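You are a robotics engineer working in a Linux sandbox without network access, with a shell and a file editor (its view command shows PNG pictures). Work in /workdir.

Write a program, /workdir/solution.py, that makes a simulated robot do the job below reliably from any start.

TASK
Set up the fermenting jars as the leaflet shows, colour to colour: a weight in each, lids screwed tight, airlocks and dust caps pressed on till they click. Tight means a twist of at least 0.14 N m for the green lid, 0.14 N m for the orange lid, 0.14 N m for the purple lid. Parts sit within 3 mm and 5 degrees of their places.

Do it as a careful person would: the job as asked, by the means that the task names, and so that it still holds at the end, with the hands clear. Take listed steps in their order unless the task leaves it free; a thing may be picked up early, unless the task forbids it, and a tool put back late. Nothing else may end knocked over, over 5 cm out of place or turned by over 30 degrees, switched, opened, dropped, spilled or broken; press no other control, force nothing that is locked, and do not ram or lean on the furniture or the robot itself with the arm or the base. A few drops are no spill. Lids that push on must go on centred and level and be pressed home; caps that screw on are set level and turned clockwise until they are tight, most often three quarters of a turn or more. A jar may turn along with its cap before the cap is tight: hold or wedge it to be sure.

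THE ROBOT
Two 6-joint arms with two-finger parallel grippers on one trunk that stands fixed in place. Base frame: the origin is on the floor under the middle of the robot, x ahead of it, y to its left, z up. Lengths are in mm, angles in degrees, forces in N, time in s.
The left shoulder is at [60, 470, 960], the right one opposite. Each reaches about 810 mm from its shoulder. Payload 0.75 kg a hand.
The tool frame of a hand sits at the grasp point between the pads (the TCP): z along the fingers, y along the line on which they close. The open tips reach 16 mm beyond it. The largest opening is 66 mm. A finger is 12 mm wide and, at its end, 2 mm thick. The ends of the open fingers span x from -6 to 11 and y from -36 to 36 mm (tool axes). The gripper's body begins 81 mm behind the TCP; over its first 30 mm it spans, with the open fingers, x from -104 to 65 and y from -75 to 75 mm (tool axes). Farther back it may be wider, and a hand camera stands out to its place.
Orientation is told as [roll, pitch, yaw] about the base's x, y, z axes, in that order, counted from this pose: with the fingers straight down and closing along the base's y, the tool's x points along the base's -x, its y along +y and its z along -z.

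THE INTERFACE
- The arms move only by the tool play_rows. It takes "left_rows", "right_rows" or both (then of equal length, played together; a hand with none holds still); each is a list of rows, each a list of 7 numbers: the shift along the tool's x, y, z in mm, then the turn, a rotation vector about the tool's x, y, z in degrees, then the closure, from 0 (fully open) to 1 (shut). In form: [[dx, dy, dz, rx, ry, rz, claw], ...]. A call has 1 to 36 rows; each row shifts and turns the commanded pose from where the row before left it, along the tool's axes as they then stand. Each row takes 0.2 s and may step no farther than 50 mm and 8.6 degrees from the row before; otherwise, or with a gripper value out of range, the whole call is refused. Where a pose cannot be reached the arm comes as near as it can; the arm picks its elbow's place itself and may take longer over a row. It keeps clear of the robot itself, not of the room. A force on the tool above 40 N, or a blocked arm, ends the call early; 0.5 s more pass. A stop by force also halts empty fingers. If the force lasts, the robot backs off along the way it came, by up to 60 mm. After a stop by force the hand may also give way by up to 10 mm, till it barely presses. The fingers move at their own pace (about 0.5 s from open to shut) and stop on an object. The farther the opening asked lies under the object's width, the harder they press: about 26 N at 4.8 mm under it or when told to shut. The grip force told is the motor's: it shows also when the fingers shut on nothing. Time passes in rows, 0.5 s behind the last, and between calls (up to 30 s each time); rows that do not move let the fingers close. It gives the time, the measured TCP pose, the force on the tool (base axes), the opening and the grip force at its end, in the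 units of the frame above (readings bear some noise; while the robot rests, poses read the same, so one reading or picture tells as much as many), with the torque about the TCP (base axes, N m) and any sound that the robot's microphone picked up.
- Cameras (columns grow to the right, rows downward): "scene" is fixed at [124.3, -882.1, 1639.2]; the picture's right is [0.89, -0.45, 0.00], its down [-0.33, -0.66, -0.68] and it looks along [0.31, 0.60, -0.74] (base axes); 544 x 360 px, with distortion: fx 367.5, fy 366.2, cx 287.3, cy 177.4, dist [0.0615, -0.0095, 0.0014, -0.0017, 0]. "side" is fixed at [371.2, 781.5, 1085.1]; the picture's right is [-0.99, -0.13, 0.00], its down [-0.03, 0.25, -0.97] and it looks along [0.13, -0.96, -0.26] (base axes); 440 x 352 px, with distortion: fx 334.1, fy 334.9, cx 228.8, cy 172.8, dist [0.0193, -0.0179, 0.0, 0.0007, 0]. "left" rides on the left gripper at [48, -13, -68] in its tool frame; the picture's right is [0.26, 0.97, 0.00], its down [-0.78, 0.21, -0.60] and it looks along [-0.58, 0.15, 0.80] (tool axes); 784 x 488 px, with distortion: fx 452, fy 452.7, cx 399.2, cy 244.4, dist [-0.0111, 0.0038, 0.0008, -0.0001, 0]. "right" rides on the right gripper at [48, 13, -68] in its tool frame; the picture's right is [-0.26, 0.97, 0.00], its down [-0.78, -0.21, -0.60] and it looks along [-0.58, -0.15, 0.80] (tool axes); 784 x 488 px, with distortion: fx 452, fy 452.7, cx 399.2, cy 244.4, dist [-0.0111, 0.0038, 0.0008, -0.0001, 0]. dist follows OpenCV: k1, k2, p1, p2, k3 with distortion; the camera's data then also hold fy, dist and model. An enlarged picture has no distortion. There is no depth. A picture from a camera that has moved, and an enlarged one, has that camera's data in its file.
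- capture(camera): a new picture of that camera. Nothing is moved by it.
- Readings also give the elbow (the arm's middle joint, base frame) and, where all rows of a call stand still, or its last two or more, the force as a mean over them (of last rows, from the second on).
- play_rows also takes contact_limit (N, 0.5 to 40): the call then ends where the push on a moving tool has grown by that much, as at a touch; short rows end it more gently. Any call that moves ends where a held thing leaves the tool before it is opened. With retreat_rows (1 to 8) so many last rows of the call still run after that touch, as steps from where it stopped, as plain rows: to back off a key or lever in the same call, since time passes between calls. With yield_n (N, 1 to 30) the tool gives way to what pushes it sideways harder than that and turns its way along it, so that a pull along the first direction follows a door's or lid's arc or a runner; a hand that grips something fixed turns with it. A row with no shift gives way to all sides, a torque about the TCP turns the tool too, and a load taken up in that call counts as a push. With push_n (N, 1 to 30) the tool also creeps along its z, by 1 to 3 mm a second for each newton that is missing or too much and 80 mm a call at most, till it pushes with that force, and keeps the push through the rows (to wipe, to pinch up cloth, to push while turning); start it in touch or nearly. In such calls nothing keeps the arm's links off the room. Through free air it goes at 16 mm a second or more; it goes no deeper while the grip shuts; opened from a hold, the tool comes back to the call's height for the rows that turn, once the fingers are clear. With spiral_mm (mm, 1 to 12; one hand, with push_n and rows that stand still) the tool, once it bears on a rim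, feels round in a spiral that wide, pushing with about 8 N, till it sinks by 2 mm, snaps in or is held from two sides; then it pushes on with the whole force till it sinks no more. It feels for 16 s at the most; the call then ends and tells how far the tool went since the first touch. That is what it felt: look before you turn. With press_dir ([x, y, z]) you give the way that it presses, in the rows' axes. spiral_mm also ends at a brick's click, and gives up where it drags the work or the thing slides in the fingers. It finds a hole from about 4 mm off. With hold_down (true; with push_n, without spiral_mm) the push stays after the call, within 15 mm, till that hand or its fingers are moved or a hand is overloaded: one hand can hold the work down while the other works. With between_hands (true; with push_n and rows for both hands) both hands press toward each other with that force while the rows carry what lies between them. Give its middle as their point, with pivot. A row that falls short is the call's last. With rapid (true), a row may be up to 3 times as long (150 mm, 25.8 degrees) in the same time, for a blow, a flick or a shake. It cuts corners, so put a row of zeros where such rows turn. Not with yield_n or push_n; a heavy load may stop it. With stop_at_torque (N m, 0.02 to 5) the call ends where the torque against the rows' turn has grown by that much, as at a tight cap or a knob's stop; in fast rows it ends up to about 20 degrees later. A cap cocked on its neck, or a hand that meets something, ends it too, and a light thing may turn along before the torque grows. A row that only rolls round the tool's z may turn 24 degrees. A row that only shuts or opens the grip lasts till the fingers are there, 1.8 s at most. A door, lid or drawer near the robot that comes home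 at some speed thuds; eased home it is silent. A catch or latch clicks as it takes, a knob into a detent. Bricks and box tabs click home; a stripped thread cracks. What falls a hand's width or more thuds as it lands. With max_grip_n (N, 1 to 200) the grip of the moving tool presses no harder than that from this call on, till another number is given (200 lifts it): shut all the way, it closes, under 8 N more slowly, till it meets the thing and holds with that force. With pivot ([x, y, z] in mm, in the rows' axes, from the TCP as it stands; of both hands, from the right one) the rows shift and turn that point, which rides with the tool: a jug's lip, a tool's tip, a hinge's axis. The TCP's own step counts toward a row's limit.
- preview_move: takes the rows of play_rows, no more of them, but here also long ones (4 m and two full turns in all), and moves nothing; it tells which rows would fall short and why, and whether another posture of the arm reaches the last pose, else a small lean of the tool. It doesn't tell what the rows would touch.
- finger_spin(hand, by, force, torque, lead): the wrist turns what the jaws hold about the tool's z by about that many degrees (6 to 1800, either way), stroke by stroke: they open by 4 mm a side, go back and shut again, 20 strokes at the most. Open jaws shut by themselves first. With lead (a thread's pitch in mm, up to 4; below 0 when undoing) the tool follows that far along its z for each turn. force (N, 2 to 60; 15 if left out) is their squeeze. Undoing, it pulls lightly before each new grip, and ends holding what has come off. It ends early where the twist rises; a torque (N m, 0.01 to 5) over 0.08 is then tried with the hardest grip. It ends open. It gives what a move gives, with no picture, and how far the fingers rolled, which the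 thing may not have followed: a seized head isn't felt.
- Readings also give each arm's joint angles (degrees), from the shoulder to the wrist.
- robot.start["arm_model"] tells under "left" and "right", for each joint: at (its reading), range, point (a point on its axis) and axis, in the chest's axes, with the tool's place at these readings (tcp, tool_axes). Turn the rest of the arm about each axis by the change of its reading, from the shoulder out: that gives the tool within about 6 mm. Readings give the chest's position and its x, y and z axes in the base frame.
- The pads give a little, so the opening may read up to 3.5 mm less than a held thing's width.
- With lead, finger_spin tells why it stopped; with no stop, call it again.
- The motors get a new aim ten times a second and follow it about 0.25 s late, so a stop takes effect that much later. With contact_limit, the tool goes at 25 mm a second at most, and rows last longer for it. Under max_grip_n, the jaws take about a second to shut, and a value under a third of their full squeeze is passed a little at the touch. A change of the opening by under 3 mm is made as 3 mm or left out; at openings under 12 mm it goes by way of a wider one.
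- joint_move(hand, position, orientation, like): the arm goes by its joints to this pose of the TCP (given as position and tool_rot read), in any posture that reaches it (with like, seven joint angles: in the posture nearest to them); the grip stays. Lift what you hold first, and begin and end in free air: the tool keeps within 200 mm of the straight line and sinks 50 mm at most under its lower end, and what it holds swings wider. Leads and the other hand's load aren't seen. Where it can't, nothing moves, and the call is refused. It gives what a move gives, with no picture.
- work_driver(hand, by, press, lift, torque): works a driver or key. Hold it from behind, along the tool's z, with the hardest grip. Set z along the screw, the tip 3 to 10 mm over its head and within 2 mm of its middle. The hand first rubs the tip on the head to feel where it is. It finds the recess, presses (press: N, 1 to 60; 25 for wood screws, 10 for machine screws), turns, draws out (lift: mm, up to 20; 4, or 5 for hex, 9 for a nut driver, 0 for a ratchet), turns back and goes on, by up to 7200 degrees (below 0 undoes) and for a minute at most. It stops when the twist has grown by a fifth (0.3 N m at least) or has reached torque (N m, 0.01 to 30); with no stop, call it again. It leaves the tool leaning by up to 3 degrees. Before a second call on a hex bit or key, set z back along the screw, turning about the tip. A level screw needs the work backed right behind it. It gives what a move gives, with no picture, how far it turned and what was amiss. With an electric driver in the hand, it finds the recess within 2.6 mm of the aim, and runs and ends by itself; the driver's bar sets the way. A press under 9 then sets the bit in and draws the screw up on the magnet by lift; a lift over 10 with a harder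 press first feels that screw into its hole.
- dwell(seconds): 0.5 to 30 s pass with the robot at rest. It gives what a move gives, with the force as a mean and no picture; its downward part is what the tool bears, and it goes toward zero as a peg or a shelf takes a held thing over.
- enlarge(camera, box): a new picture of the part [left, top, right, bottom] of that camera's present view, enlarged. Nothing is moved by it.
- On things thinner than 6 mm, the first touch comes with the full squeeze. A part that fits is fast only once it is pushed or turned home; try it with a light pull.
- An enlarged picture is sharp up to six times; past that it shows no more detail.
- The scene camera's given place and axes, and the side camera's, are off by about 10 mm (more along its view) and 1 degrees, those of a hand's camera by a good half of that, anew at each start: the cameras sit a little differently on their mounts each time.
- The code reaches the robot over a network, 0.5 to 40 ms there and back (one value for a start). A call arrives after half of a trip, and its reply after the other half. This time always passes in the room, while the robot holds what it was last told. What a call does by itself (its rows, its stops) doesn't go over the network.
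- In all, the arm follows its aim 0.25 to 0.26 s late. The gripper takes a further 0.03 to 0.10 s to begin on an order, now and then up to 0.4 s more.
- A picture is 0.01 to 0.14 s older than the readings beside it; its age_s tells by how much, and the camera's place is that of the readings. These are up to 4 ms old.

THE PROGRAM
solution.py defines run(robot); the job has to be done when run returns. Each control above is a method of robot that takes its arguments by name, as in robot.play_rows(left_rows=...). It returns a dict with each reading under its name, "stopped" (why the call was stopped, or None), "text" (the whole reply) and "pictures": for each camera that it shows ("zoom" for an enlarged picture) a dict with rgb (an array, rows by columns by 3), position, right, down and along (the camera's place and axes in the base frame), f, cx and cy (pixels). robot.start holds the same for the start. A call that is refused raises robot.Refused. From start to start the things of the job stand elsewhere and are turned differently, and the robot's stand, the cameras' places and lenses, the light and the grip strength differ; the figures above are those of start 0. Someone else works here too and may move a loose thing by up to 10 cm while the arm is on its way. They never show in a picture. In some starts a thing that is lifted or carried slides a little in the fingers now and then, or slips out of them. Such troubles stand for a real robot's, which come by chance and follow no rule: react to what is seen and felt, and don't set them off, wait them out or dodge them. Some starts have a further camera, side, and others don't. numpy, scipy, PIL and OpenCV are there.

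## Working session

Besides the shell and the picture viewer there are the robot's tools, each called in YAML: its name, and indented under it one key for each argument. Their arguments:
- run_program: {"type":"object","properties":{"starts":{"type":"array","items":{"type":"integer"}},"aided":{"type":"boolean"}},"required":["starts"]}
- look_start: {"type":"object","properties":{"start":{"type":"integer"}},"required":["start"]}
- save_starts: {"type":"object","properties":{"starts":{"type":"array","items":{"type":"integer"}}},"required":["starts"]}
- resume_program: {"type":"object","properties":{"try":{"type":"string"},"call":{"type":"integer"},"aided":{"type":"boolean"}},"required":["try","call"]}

Start 0 reads:
time: 0.0
left_position: [336.3, 107.0, 982.8]
left_tool_rot: [1.1, 0.7, -0.2]
left_contact_force: [-0.6, 0.6, -0.7]
left_moment: [-0.02, -0.01, -0.02]
left_finger_gap: 65.9
left_grasp_force: 0.0
left_joint angles: [52.8, 21.0, 0.0, 76.0, -0.1, 84.3, 52.5]
left_elbow: [159.0, 339.9, 1218.9]
right_position: [324.6, -717.8, 1030.1]
right_tool_rot: [1.0, 1.2, -0.2]
right_contact_force: [0.3, 0.2, -0.1]
right_moment: [-0.02, 0.03, 0.03]
right_finger_gap: 65.9
right_grasp_force: 0.1
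right_joint angles: [-43.1, 1.9, 0.0, 93.5, -0.1, 86.2, -42.9]
right_elbow: [111.2, -517.0, 1258.0]
chest position: [-0.0, -0.1, 960.1]
chest axes: [[1.0, 0.0, 0.0], [0.0, 1.0, 0.0], [0.0, 0.0, 1.0]]
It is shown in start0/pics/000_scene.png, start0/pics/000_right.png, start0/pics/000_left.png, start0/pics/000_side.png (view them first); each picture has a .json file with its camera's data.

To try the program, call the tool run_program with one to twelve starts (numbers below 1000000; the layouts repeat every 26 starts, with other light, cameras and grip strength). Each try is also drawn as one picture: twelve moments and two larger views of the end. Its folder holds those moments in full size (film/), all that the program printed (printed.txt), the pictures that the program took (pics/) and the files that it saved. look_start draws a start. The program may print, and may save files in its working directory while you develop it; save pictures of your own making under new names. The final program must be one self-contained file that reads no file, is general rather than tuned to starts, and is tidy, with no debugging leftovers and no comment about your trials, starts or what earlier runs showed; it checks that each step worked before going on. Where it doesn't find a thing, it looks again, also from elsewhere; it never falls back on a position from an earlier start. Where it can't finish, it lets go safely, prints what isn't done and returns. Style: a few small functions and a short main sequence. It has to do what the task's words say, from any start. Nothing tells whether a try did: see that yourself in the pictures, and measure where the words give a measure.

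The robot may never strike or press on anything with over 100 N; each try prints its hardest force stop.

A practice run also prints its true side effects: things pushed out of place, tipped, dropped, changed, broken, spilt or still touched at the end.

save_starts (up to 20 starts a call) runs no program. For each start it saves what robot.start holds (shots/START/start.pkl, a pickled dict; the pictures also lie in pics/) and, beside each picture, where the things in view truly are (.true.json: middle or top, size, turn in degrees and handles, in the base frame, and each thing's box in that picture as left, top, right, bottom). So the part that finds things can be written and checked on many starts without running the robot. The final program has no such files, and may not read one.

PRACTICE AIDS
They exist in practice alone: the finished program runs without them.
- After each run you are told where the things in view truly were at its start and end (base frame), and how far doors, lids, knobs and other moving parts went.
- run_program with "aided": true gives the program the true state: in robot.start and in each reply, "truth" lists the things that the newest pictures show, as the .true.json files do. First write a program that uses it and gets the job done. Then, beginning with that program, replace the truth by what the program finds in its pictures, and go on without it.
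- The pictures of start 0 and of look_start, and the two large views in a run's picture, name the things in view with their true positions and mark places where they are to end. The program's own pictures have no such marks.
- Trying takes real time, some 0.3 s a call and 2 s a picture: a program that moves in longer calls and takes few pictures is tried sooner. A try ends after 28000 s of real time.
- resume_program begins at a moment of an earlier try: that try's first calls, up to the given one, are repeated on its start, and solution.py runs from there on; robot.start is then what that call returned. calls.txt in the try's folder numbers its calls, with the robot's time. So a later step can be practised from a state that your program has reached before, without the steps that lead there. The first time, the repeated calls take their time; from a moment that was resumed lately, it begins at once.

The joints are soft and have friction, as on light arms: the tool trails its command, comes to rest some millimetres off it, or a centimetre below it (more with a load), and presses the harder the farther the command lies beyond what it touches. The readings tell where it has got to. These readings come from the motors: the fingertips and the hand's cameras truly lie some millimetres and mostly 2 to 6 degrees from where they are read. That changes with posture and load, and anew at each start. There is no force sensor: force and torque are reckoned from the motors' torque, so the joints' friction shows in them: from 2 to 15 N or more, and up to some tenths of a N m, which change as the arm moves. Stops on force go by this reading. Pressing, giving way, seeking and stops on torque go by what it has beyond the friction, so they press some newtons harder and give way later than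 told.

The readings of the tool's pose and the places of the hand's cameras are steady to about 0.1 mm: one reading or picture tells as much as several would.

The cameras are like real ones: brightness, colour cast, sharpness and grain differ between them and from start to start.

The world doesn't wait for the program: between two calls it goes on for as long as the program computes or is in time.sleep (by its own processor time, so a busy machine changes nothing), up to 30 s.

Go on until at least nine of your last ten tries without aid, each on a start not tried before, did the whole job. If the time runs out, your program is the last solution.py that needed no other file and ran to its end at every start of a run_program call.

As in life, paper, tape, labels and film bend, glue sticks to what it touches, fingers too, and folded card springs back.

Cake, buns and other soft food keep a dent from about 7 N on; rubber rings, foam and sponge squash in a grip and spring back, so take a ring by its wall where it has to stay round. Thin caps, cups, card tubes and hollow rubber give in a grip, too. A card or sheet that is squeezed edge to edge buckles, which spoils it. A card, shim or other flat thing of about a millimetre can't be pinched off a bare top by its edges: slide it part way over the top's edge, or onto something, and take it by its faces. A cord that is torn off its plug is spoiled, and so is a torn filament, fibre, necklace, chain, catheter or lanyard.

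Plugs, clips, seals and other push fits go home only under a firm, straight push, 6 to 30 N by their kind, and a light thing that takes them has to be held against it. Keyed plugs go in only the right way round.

```bash
cd /workdir; ls -laR . | head -50; cat start0/pics/*.json; nproc; free -g; python3 -c "import cv2, numpy, scipy; print(cv2.__version__, numpy.__version__, scipy.__version__)"
```

```text
.:
total 16
drwxr-xr-x  4 agent agent 4096 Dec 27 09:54 .
drwxr-xr-x 22 root  root  4096 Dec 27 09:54 ..
drwxr-xr-x  2 agent agent 4096 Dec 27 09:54 pics
drwxr-xr-x  3 agent agent 4096 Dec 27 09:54 start0

./pics:
total 8
drwxr-xr-x 2 agent agent 4096 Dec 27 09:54 .
drwxr-xr-x 4 agent agent 4096 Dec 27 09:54 ..

./start0:
total 12
drwxr-xr-x 3 agent agent 4096 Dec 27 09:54 .
drwxr-xr-x 4 agent agent 4096 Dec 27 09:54 ..
drwxr-xr-x 2 agent agent 4096 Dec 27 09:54 pics

./start0/pics:
total 1492
drwxr-xr-x 2 agent agent   4096 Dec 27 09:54 .
drwxr-xr-x 3 agent agent   4096 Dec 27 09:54 ..
-rw-r--r-- 1 agent agent    274 Jan  1  1970 000_left.json
-rw-r--r-- 1 agent agent 440036 Jan  1  1970 000_left.png
-rw-r--r-- 1 agent agent    277 Jan  1  1970 000_right.json
-rw-r--r-- 1 agent agent 507799 Jan  1  1970 000_right.png
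-rw-r--r-- 1 agent agent    275 Jan  1  1970 000_scene.json
-rw-r--r-- 1 agent agent 299074 Jan  1  1970 000_scene.png
-rw-r--r-- 1 agent agent    271 Jan  1  1970 000_side.json
-rw-r--r-- 1 agent agent 246113 Jan  1  1970 000_side.png
{"position": [289.1, 93.7, 1051.3], "right": [-0.2512, 0.9677, 0.0217], "down": [0.7833, 0.1901, 0.5919], "along": [0.5687, 0.1657, -0.8057], "f": 452.0, "cx": 399.2, "cy": 244.4, "fy": 452.7, "dist": [-0.0111, 0.0038, 0.0008, -0.0001, 0], "model": "radial", "age_s": 0.051}{"position": [278.7, -706.8, 1099.2], "right": [0.2608, 0.9653, 0.0132], "down": [0.7865, -0.2204, 0.5769], "along": [0.5598, -0.1401, -0.8167], "f": 452.0, "cx": 399.2, "cy": 244.4, "fy": 452.7, "dist": [-0.0111, 0.0038, 0.0008, -0.0001, 0], "model": "radial", "age_s": 0.031}{"position": [124.3, -882.1, 1639.2], "right": [0.8916, -0.4529, 0.0], "down": [-0.3339, -0.6573, -0.6757], "along": [0.306, 0.6024, -0.7372], "f": 367.5, "cx": 287.3, "cy": 177.4, "fy": 366.2, "dist": [0.0615, -0.0095, 0.0014, -0.0017, 0], "model": "radial", "age_s": 0.095}{"position": [371.2, 781.5, 1085.1], "right": [-0.9914, -0.1311, 0.0], "down": [-0.0335, 0.253, -0.9669], "along": [0.1268, -0.9585, -0.2552], "f": 334.1, "cx": 228.8, "cy": 172.8, "fy": 334.9, "dist": [0.0193, -0.0179, 0.0, 0.0007, 0], "model": "radial", "age_s": 0.078}2
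               total        used        free      shared  buff/cache   available
Mem:               3           0           3           0           0           3
Swap:              0           0           0
4.12.0 2.3.5 1.16.1
```

View /workdir/start0/pics/000_scene.png

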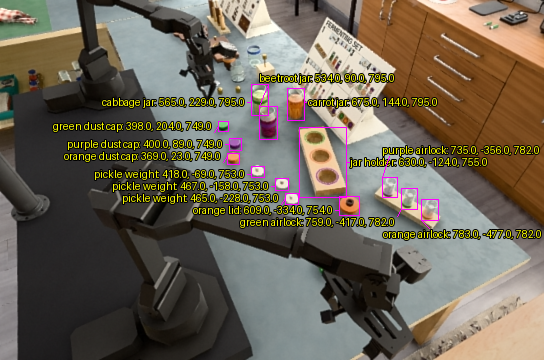

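View /workdir/start0/pics/000_right.png

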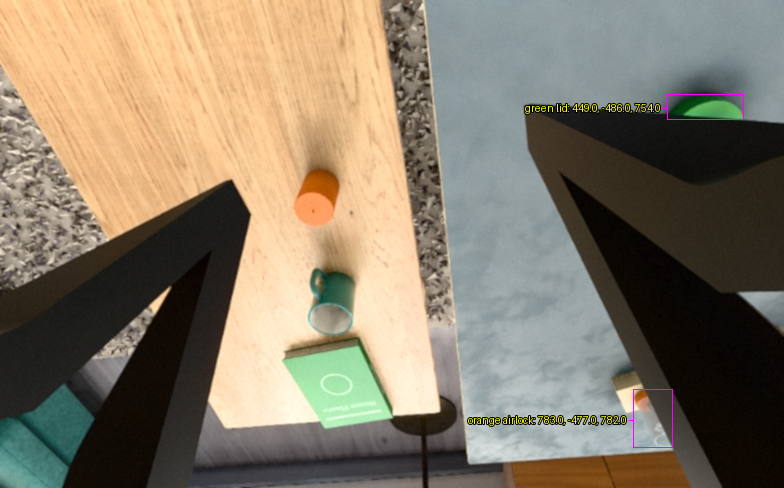

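View /workdir/start0/pics/000_left.png

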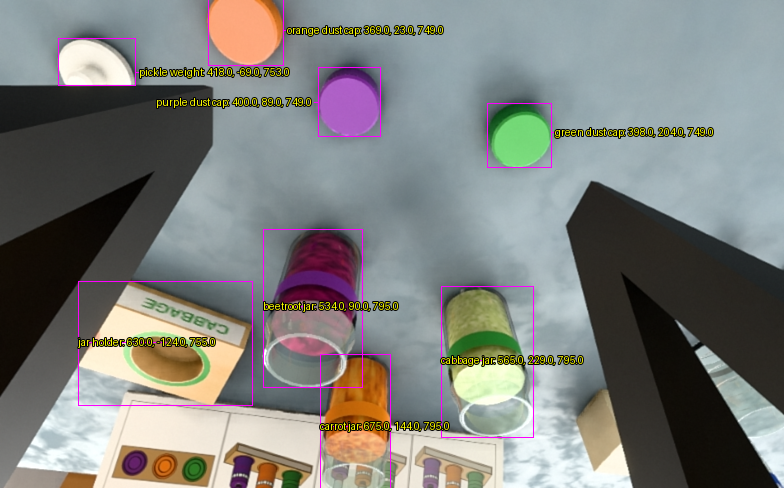

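View /workdir/start0/pics/000_side.png

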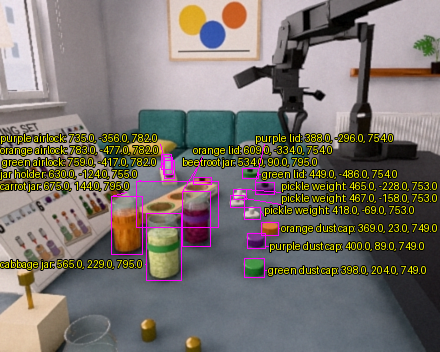

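save_starts:
  starts: [0,1,2,3,4,5,6,7,8,9,10,11,12]

```text
shots/0: start.pkl, pics/000_scene.true.json, pics/000_right.true.json, pics/000_left.true.json, pics/000_side.true.json
shots/1: start.pkl, pics/000_scene.true.json, pics/000_right.true.json, pics/000_left.true.json, pics/000_side.true.json
shots/2: start.pkl, pics/000_scene.true.json, pics/000_right.true.json, pics/000_left.true.json, pics/000_side.true.json
shots/3: start.pkl, pics/000_scene.true.json, pics/000_right.true.json, pics/000_left.true.json, pics/000_side.true.json
shots/4: start.pkl, pics/000_scene.true.json, pics/000_right.true.json, pics/000_left.true.json, pics/000_side.true.json
shots/5: start.pkl, pics/000_scene.true.json, pics/000_right.true.json, pics/000_left.true.json, pics/000_side.true.json
shots/6: start.pkl, pics/000_scene.true.json, pics/000_right.true.json, pics/000_left.true.json, pics/000_side.true.json
shots/7: start.pkl, pics/000_scene.true.json, pics/000_right.true.json, pics/000_left.true.json, pics/000_side.true.json
shots/8: start.pkl, pics/000_scene.true.json, pics/000_right.true.json, pics/000_left.true.json, pics/000_side.true.json
shots/9: start.pkl, pics/000_scene.true.json, pics/000_right.true.json, pics/000_left.true.json, pics/000_side.true.json
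shots/10: start.pkl, pics/000_scene.true.json, pics/000_right.true.json, pics/000_left.true.json, pics/000_side.true.json
shots/11: start.pkl, pics/000_scene.true.json, pics/000_right.true.json, pics/000_left.true.json, pics/000_side.true.json
shots/12: start.pkl, pics/000_scene.true.json, pics/000_right.true.json, pics/000_left.true.json, pics/000_side.true.json
```

```bash
cd /workdir; ls shots/0 shots/0/pics; python3 -c "
import json,pickle
for c in ['scene','side','left','right']:
    print(c); 
    d=json.load(open(f'shots/0/pics/000_{c}.true.json'))
    if isinstance(d,list):
        for t in d: print(t)
    else: print(json.dumps(d))
s=pickle.load(open('shots/0/start.pkl','rb'))
for k,v in s.items():
    if k=='pictures':
        for c,p in v.items(): print(c,{a:(b.shape if a=='rgb' else b) for a,b in p.items()})
    else: print(k,':',v)
"
```

```text
shots/0:
pics
start.pkl

shots/0/pics:
000_left.json
000_left.png
000_left.true.json
000_right.json
000_right.png
000_right.true.json
000_scene.json
000_scene.png
000_scene.true.json
000_side.json
000_side.png
000_side.true.json
scene
{"time_s": 0.0, "things": [{"name": "jar holder", "centre": [630.0, -124.0, 755.0], "size": [300.0, 95.0, 30.0], "yaw": -107.0, "tilt": 0, "foot_top_z": [740.0, 770.0], "box": [299, 127, 346, 197]}, {"name": "cabbage jar", "centre": [565.0, 229.0, 795.0], "size": [60.0, 60.0, 110.0], "yaw": -80.0, "tilt": 0, "foot_top_z": [740.0, 850.0], "box": [251, 84, 268, 115]}, {"name": "pickle weight", "centre": [418.0, -69.0, 753.0], "size": [42.0, 42.0, 26.0], "yaw": -51.0, "tilt": 0, "foot_top_z": [740.0, 766.0], "box": [251, 166, 264, 177]}, {"name": "carrot jar", "centre": [675.0, 144.0, 795.0], "size": [60.0, 60.0, 110.0], "yaw": -87.0, "tilt": 0, "foot_top_z": [740.0, 850.0], "box": [287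, 88, 304, 120]}, {"name": "pickle weight", "centre": [467.0, -158.0, 753.0], "size": [42.0, 42.0, 26.0], "yaw": -87.0, "tilt": 0, "foot_top_z": [740.0, 766.0], "box": [275, 178, 288, 190]}, {"name": "beetroot jar", "centre": [534.0, 90.0, 795.0], "size": [60.0, 60.0, 110.0], "yaw": -90.0, "tilt": 0, "foot_top_z": [740.0, 850.0], "box": [259, 106, 277, 139]}, {"name": "pickle weight", "centre": [465.0, -228.0, 753.0], "size": [42.0, 42.0, 26.0], "yaw": -92.0, "tilt": 0, "foot_top_z": [740.0, 766.0], "box": [285, 193, 298, 204]}, {"name": "green lid", "centre": [449.0, -486.0, 754.0], "size": [60.0, 60.0, 28.0], "yaw": -115.0, "tilt": 0, "foot_top_z": [740.0, 768.0]}, {"name": "green airlock", "centre": [759.0, -417.0, 782.0], "size": [32.0, 32.0, 72.0], "yaw": -68.0, "tilt": 0, "foot_top_z": [746.0, 818.0], "box": [401, 188, 417, 209]}, {"name": "green dust cap", "centre": [398.0, 204.0, 749.0], "size": [39.0, 39.0, 18.0], "yaw": -70.0, "tilt": 0, "foot_top_z": [740.0, 758.0], "box": [218, 121, 228, 131]}, {"name": "orange lid", "centre": [609.0, -334.0, 754.0], "size": [60.0, 60.0, 28.0], "yaw": -91.0, "tilt": 0, "foot_top_z": [740.0, 768.0], "box": [339, 196, 359, 215]}, {"name": "orange airlock", "centre": [783.0, -477.0, 782.0], "size": [32.0, 32.0, 72.0], "yaw": -68.0, "tilt": 0, "foot_top_z": [746.0, 818.0], "box": [421, 199, 438, 220]}, {"name": "orange dust cap", "centre": [369.0, 23.0, 749.0], "size": [39.0, 39.0, 18.0], "yaw": -109.0, "tilt": 0, "foot_top_z": [740.0, 758.0], "box": [227, 153, 239, 164]}, {"name": "purple lid", "centre": [388.0, -296.0, 754.0], "size": [60.0, 60.0, 28.0], "yaw": -103.0, "tilt": 0, "foot_top_z": [740.0, 768.0]}, {"name": "purple airlock", "centre": [735.0, -356.0, 782.0], "size": [32.0, 32.0, 72.0], "yaw": -68.0, "tilt": 0, "foot_top_z":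 [746.0, 818.0], "box": [382, 177, 397, 197]}, {"name": "purple dust cap", "centre": [400.0, 89.0, 749.0], "size": [39.0, 39.0, 18.0], "yaw": -69.0, "tilt": 0, "foot_top_z": [740.0, 758.0], "box": [229, 138, 241, 150]}]}
side
{"time_s": 0.0, "things": [{"name": "jar holder", "centre": [630.0, -124.0, 755.0], "size": [300.0, 95.0, 30.0], "yaw": -107.0, "tilt": 0, "foot_top_z": [740.0, 770.0], "box": [136, 181, 218, 227]}, {"name": "cabbage jar", "centre": [565.0, 229.0, 795.0], "size": [60.0, 60.0, 110.0], "yaw": -80.0, "tilt": 0, "foot_top_z": [740.0, 850.0], "box": [146, 213, 181, 280]}, {"name": "pickle weight", "centre": [418.0, -69.0, 753.0], "size": [42.0, 42.0, 26.0], "yaw": -51.0, "tilt": 0, "foot_top_z": [740.0, 766.0], "box": [244, 207, 260, 219]}, {"name": "carrot jar", "centre": [675.0, 144.0, 795.0], "size": [60.0, 60.0, 110.0], "yaw": -87.0, "tilt": 0, "foot_top_z": [740.0, 850.0], "box": [111, 196, 142, 254]}, {"name": "pickle weight", "centre": [467.0, -158.0, 753.0], "size": [42.0, 42.0, 26.0], "yaw": -87.0, "tilt": 0, "foot_top_z": [740.0, 766.0], "box": [230, 195, 244, 207]}, {"name": "beetroot jar", "centre": [534.0, 90.0, 795.0], "size": [60.0, 60.0, 110.0], "yaw": -90.0, "tilt": 0, "foot_top_z": [740.0, 850.0], "box": [182, 191, 210, 246]}, {"name": "pickle weight", "centre": [465.0, -228.0, 753.0], "size": [42.0, 42.0, 26.0], "yaw": -92.0, "tilt": 0, "foot_top_z": [740.0, 766.0], "box": [233, 189, 246, 199]}, {"name": "green lid", "centre": [449.0, -486.0, 754.0], "size": [60.0, 60.0, 28.0], "yaw": -115.0, "tilt": 0, "foot_top_z": [740.0, 768.0], "box": [242, 168, 258, 178]}, {"name": "green airlock", "centre": [759.0, -417.0, 782.0], "size": [32.0, 32.0, 72.0], "yaw": -68.0, "tilt": 0, "foot_top_z": [746.0, 818.0], "box": [163, 157, 172, 174]}, {"name":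 "green dust cap", "centre": [398.0, 204.0, 749.0], "size": [39.0, 39.0, 18.0], "yaw": -70.0, "tilt": 0, "foot_top_z": [740.0, 758.0], "box": [244, 258, 264, 277]}, {"name": "orange lid", "centre": [609.0, -334.0, 754.0], "size": [60.0, 60.0, 28.0], "yaw": -91.0, "tilt": 0, "foot_top_z": [740.0, 768.0], "box": [193, 177, 211, 184]}, {"name": "orange airlock", "centre": [783.0, -477.0, 782.0], "size": [32.0, 32.0, 72.0], "yaw": -68.0, "tilt": 0, "foot_top_z": [746.0, 818.0], "box": [161, 154, 171, 169]}, {"name": "orange dust cap", "centre": [369.0, 23.0, 749.0], "size": [39.0, 39.0, 18.0], "yaw": -109.0, "tilt": 0, "foot_top_z": [740.0, 758.0], "box": [261, 222, 278, 235]}, {"name": "purple lid", "centre": [388.0, -296.0, 754.0], "size": [60.0, 60.0, 28.0], "yaw": -103.0, "tilt": 0, "foot_top_z": [740.0, 768.0], "box": [255, 182, 274, 194]}, {"name": "purple airlock", "centre": [735.0, -356.0, 782.0], "size": [32.0, 32.0, 72.0], "yaw": -68.0, "tilt": 0, "foot_top_z": [746.0, 818.0], "box": [164, 160, 174, 178]}, {"name": "purple dust cap", "centre": [400.0, 89.0, 749.0], "size": [39.0, 39.0, 18.0], "yaw": -69.0, "tilt": 0, "foot_top_z": [740.0, 758.0], "box": [247, 233, 265, 248]}]}
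left
{"time_s": 0.0, "things": [{"name": "jar holder", "centre": [630.0, -124.0, 755.0], "size": [300.0, 95.0, 30.0], "yaw": -107.0, "tilt": 0, "foot_top_z": [740.0, 770.0], "box": [78, 281, 252, 405]}, {"name": "cabbage jar", "centre": [565.0, 229.0, 795.0], "size": [60.0, 60.0, 110.0], "yaw": -80.0, "tilt": 0, "foot_top_z": [740.0, 850.0], "box": [441, 286, 533, 437]}, {"name": "pickle weight", "centre": [418.0, -69.0, 753.0], "size": [42.0, 42.0, 26.0], "yaw": -51.0, "tilt": 0, "foot_top_z": [740.0, 766.0], "box": [58, 38, 135, 85]}, {"name": "carrot jar", "centre": [675.0, 144.0, 795.0], "size": [60.0, 60.0, 110.0], "yaw": -87.0, "tilt": 0, "foot_top_z": [740.0, 850.0], "box": [320, 354, 390, 495]}, {"name": "pickle weight", "centre": [467.0, -158.0, 753.0], "size": [42.0, 42.0, 26.0], "yaw": -87.0, "tilt": 0, "foot_top_z": [740.0, 766.0]}, {"name": "beetroot jar", "centre": [534.0, 90.0, 795.0], "size": [60.0, 60.0, 110.0], "yaw": -90.0, "tilt": 0, "foot_top_z": [740.0, 850.0], "box": [263, 229, 362, 387]}, {"name": "pickle weight", "centre": [465.0, -228.0, 753.0], "size": [42.0, 42.0, 26.0], "yaw": -92.0, "tilt": 0, "foot_top_z": [740.0, 766.0]}, {"name": "green lid", "centre": [449.0, -486.0, 754.0], "size": [60.0, 60.0, 28.0], "yaw": -115.0, "tilt": 0, "foot_top_z": [740.0, 768.0]}, {"name": "green airlock", "centre": [759.0, -417.0, 782.0], "size": [32.0, 32.0, 72.0], "yaw": -68.0, "tilt": 0, "foot_top_z": [746.0, 818.0]}, {"name": "green dust cap", "centre": [398.0, 204.0, 749.0], "size": [39.0, 39.0, 18.0], "yaw": -70.0, "tilt": 0, "foot_top_z": [740.0, 758.0], "box": [487, 103, 551, 167]}, {"name": "orange lid", "centre": [609.0, -334.0, 754.0], "size": [60.0, 60.0, 28.0], "yaw": -91.0, "tilt": 0, "foot_top_z": [740.0, 768.0]}, {"name": "orange airlock", "centre":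 [783.0, -477.0, 782.0], "size": [32.0, 32.0, 72.0], "yaw": -68.0, "tilt": 0, "foot_top_z": [746.0, 818.0]}, {"name": "orange dust cap", "centre": [369.0, 23.0, 749.0], "size": [39.0, 39.0, 18.0], "yaw": -109.0, "tilt": 0, "foot_top_z": [740.0, 758.0], "box": [208, -7, 283, 65]}, {"name": "purple lid", "centre": [388.0, -296.0, 754.0], "size": [60.0, 60.0, 28.0], "yaw": -103.0, "tilt": 0, "foot_top_z": [740.0, 768.0]}, {"name": "purple airlock", "centre": [735.0, -356.0, 782.0], "size": [32.0, 32.0, 72.0], "yaw": -68.0, "tilt": 0, "foot_top_z": [746.0, 818.0]}, {"name": "purple dust cap", "centre": [400.0, 89.0, 749.0], "size": [39.0, 39.0, 18.0], "yaw": -69.0, "tilt": 0, "foot_top_z": [740.0, 758.0], "box": [318, 67, 380, 136]}]}
right
{"time_s": 0.0, "things": [{"name": "jar holder", "centre": [630.0, -124.0, 755.0], "size": [300.0, 95.0, 30.0], "yaw": -107.0, "tilt": 0, "foot_top_z": [740.0, 770.0]}, {"name": "cabbage jar", "centre": [565.0, 229.0, 795.0], "size": [60.0, 60.0, 110.0], "yaw": -80.0, "tilt": 0, "foot_top_z": [740.0, 850.0]}, {"name": "pickle weight", "centre": [418.0, -69.0, 753.0], "size": [42.0, 42.0, 26.0], "yaw": -51.0, "tilt": 0, "foot_top_z": [740.0, 766.0]}, {"name": "carrot jar", "centre": [675.0, 144.0, 795.0], "size": [60.0, 60.0, 110.0], "yaw": -87.0, "tilt": 0, "foot_top_z": [740.0, 850.0]}, {"name": "pickle weight", "centre": [467.0, -158.0, 753.0], "size": [42.0, 42.0, 26.0], "yaw": -87.0, "tilt": 0, "foot_top_z": [740.0, 766.0]}, {"name": "beetroot jar", "centre": [534.0, 90.0, 795.0], "size": [60.0, 60.0, 110.0], "yaw": -90.0, "tilt": 0, "foot_top_z": [740.0, 850.0]}, {"name": "pickle weight", "centre": [465.0, -228.0, 753.0], "size": [42.0, 42.0, 26.0], "yaw": -92.0, "tilt": 0, "foot_top_z": [740.0, 766.0]}, {"name": "green lid", "centre":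 [449.0, -486.0, 754.0], "size": [60.0, 60.0, 28.0], "yaw": -115.0, "tilt": 0, "foot_top_z": [740.0, 768.0], "box": [667, 94, 743, 119]}, {"name": "green airlock", "centre": [759.0, -417.0, 782.0], "size": [32.0, 32.0, 72.0], "yaw": -68.0, "tilt": 0, "foot_top_z": [746.0, 818.0]}, {"name": "green dust cap", "centre": [398.0, 204.0, 749.0], "size": [39.0, 39.0, 18.0], "yaw": -70.0, "tilt": 0, "foot_top_z": [740.0, 758.0]}, {"name": "orange lid", "centre": [609.0, -334.0, 754.0], "size": [60.0, 60.0, 28.0], "yaw": -91.0, "tilt": 0, "foot_top_z": [740.0, 768.0]}, {"name": "orange airlock", "centre": [783.0, -477.0, 782.0], "size": [32.0, 32.0, 72.0], "yaw": -68.0, "tilt": 0, "foot_top_z": [746.0, 818.0], "box": [633, 389, 672, 447]}, {"name": "orange dust cap", "centre": [369.0, 23.0, 749.0], "size": [39.0, 39.0, 18.0], "yaw": -109.0, "tilt": 0, "foot_top_z": [740.0, 758.0]}, {"name": "purple lid", "centre": [388.0, -296.0, 754.0], "size": [60.0, 60.0, 28.0], "yaw": -103.0, "tilt": 0, "foot_top_z": [740.0, 768.0]}, {"name": "purple airlock", "centre": [735.0, -356.0, 782.0], "size": [32.0, 32.0, 72.0], "yaw": -68.0, "tilt": 0, "foot_top_z": [746.0, 818.0]}, {"name": "purple dust cap", "centre": [400.0, 89.0, 749.0], "size": [39.0, 39.0, 18.0], "yaw": -69.0, "tilt": 0, "foot_top_z": [740.0, 758.0]}]}
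stopped : None
text : time: 0.0
left_position: [336.3, 107.0, 982.8]
left_tool_rot: [1.1, 0.7, -0.2]
left_contact_force: [-0.6, 0.6, -0.7]
left_moment: [-0.02, -0.01, -0.02]
left_finger_gap: 65.9
left_grasp_force: 0.0
left_joint angles: [52.8, 21.0, 0.0, 76.0, -0.1, 84.3, 52.5]
left_elbow: [159.0, 339.9, 1218.9]
right_position: [324.6, -717.8, 1030.1]
right_tool_rot: [1.0, 1.2, -0.2]
right_contact_force: [0.3, 0.2, -0.1]
right_moment: [-0.02, 0.03, 0.03]
right_finger_gap: 65.9
right_grasp_force: 0.1
right_joint angles: [-43.1, 1.9, 0.0, 93.5, -0.1, 86.2, -42.9]
right_elbow: [111.2, -517.0, 1258.0]
chest position: [-0.0, -0.1, 960.1]
chest axes: [[1.0, 0.0, 0.0], [0.0, 1.0, 0.0], [0.0, 0.0, 1.0]]
time : 0.0
left_position : [336.3, 107.0, 982.8]
left_tool_rot : [1.1, 0.7, -0.2]
left_contact_force : [-0.6, 0.6, -0.7]
left_moment : [-0.02, -0.01, -0.02]
left_finger_gap : 65.9
left_grasp_force : 0.0
left_joint angles : [52.8, 21.0, 0.0, 76.0, -0.1, 84.3, 52.5]
left_elbow : [159.0, 339.9, 1218.9]
right_position : [324.6, -717.8, 1030.1]
right_tool_rot : [1.0, 1.2, -0.2]
right_contact_force : [0.3, 0.2, -0.1]
right_moment : [-0.02, 0.03, 0.03]
right_finger_gap : 65.9
right_grasp_force : 0.1
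right_joint angles : [-43.1, 1.9, 0.0, 93.5, -0.1, 86.2, -42.9]
right_elbow : [111.2, -517.0, 1258.0]
chest position : [-0.0, -0.1, 960.1]
chest axes : [[1.0, 0.0, 0.0], [0.0, 1.0, 0.0], [0.0, 0.0, 1.0]]
scene {'position': array([ 124.3, -882.1, 1639.2]), 'right': array([ 0.8916, -0.4529,  0.    ]), 'down': array([-0.3339, -0.6573, -0.6757]), 'along': array([ 0.306 ,  0.6024, -0.7372]), 'f': 367.5, 'cx': 287.3, 'cy': 177.4, 'fy': 366.2, 'dist': array([ 0.0615, -0.0095,  0.0014, -0.0017,  0.    ]), 'model': 'radial', 'age_s': 0.095, 'rgb': (360, 544, 3)}
right {'position': array([ 278.7, -706.8, 1099.2]), 'right': array([0.2608, 0.9653, 0.0132]), 'down': array([ 0.7865, -0.2204,  0.5769]), 'along': array([ 0.5598, -0.1401, -0.8167]), 'f': 452.0, 'cx': 399.2, 'cy': 244.4, 'fy': 452.7, 'dist': array([-0.0111,  0.0038,  0.0008, -0.0001,  0.    ]), 'model': 'radial', 'age_s': 0.031, 'rgb': (488, 784, 3)}
left {'position': array([ 289.1,   93.7, 1051.3]), 'right': array([-0.2512,  0.9677,  0.0217]), 'down': array([0.7833, 0.1901, 0.5919]), 'along': array([ 0.5687,  0.1657, -0.8057]), 'f': 452.0, 'cx': 399.2, 'cy': 244.4, 'fy': 452.7, 'dist': array([-0.0111,  0.0038,  0.0008, -0.0001,  0.    ]), 'model': 'radial', 'age_s': 0.051, 'rgb': (488, 784, 3)}
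side {'position': array([ 371.2,  781.5, 1085.1]), 'right': array([-0.9914, -0.1311,  0.    ]), 'down': array([-0.0335,  0.253 , -0.9669]), 'along': array([ 0.1268, -0.9585, -0.2552]), 'f': 334.1, 'cx': 228.8, 'cy': 172.8, 'fy': 334.9, 'dist': array([ 0.0193, -0.0179,  0.    ,  0.0007,  0.    ]), 'model': 'radial', 'age_s': 0.078, 'rgb': (352, 440, 3)}
arm_model : {'left': {'at': [52.76, 20.96, 0.0, 75.98, -0.07, 84.34, 52.5], 'range': [[-175.0, 175.0], [-104.0, 70.0], [0.0, 0.0], [2.0, 178.0], [-175.0, 175.0], [-105.0, 126.0], [-175.0, 175.0]], 'point': [[60.0, 470.0, -48.1], [60.0, 470.0, 0.0], [60.0, 470.0, 0.0], [158.6, 340.3, 258.8], [278.8, 182.2, 234.7], [338.8, 103.2, 222.6], [337.5, 105.2, 117.9]], 'axis': [[0.0, 0.0, -1.0], [0.7961, 0.6052, 0.0], [0.0, 0.0, 0.0], [0.7961, 0.6052, 0.0], [-0.6007, 0.7903, 0.1208], [0.7962, 0.6051, 0.0012], [0.0125, -0.0185, 0.9998]], 'slides': [False, False, False, False, False, False, False], 'tcp': [336.4, 106.9, 22.9], 'tool_axes': [[-0.9999, 0.0037, 0.0118], [0.0039, 0.9998, 0.0185], [-0.0117, 0.0185, -0.9998]]}, 'right': {'at': [-43.07, 1.88, 0.0, 93.52, -0.08, 86.2, -42.89], 'range': [[-175.0, 175.0], [-104.0, 70.0], [0.0, 0.0], [2.0, 178.0], [-175.0, 175.0], [-105.0, 126.0], [-175.0, 175.0]], 'point': [[60.0, -470.0, -48.0], [60.0, -470.0, 0.0], [60.0, -470.0, 0.0], [110.7, -517.4, 297.9], [256.1, -653.3, 279.0], [328.9, -721.3, 269.6], [326.6, -719.4, 164.9]], 'axis': [[0.0, 0.0, 1.0], [0.6829, 0.7306, 0.0], [0.0, 0.0, 0.0], [0.6829, 0.7306, 0.0], [0.7273, -0.6798, -0.0942], [0.6828, 0.7306, -0.0014], [-0.0215, 0.0181, -0.9996]], 'slides': [False, False, False, False, False, False, False], 'tcp': [324.7, -717.7, 70.0], 'tool_axes': [[-0.9998, 0.0037, 0.0207], [0.004, 0.9998, 0.018], [-0.0207, 0.0181, -0.9996]]}}
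```

save_starts:
  starts: [13,14,15,16,17,18,19,20,21,22,23,24,25]

```text
shots/13: start.pkl, pics/000_scene.true.json, pics/000_right.true.json, pics/000_left.true.json, pics/000_side.true.json
shots/14: start.pkl, pics/000_scene.true.json, pics/000_right.true.json, pics/000_left.true.json, pics/000_side.true.json
shots/15: start.pkl, pics/000_scene.true.json, pics/000_right.true.json, pics/000_left.true.json, pics/000_side.true.json
shots/16: start.pkl, pics/000_scene.true.json, pics/000_right.true.json, pics/000_left.true.json, pics/000_side.true.json
shots/17: start.pkl, pics/000_scene.true.json, pics/000_right.true.json, pics/000_left.true.json, pics/000_side.true.json
shots/18: start.pkl, pics/000_scene.true.json, pics/000_right.true.json, pics/000_left.true.json, pics/000_side.true.json
shots/19: start.pkl, pics/000_scene.true.json, pics/000_right.true.json, pics/000_left.true.json, pics/000_side.true.json
shots/20: start.pkl, pics/000_scene.true.json, pics/000_right.true.json, pics/000_left.true.json, pics/000_side.true.json
shots/21: start.pkl, pics/000_scene.true.json, pics/000_right.true.json, pics/000_left.true.json, pics/000_side.true.json
shots/22: start.pkl, pics/000_scene.true.json, pics/000_right.true.json, pics/000_left.true.json, pics/000_side.true.json
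shots/23: start.pkl, pics/000_scene.true.json, pics/000_right.true.json, pics/000_left.true.json, pics/000_side.true.json
shots/24: start.pkl, pics/000_scene.true.json, pics/000_right.true.json, pics/000_left.true.json, pics/000_side.true.json
shots/25: start.pkl, pics/000_scene.true.json, pics/000_right.true.json, pics/000_left.true.json, pics/000_side.true.json
```

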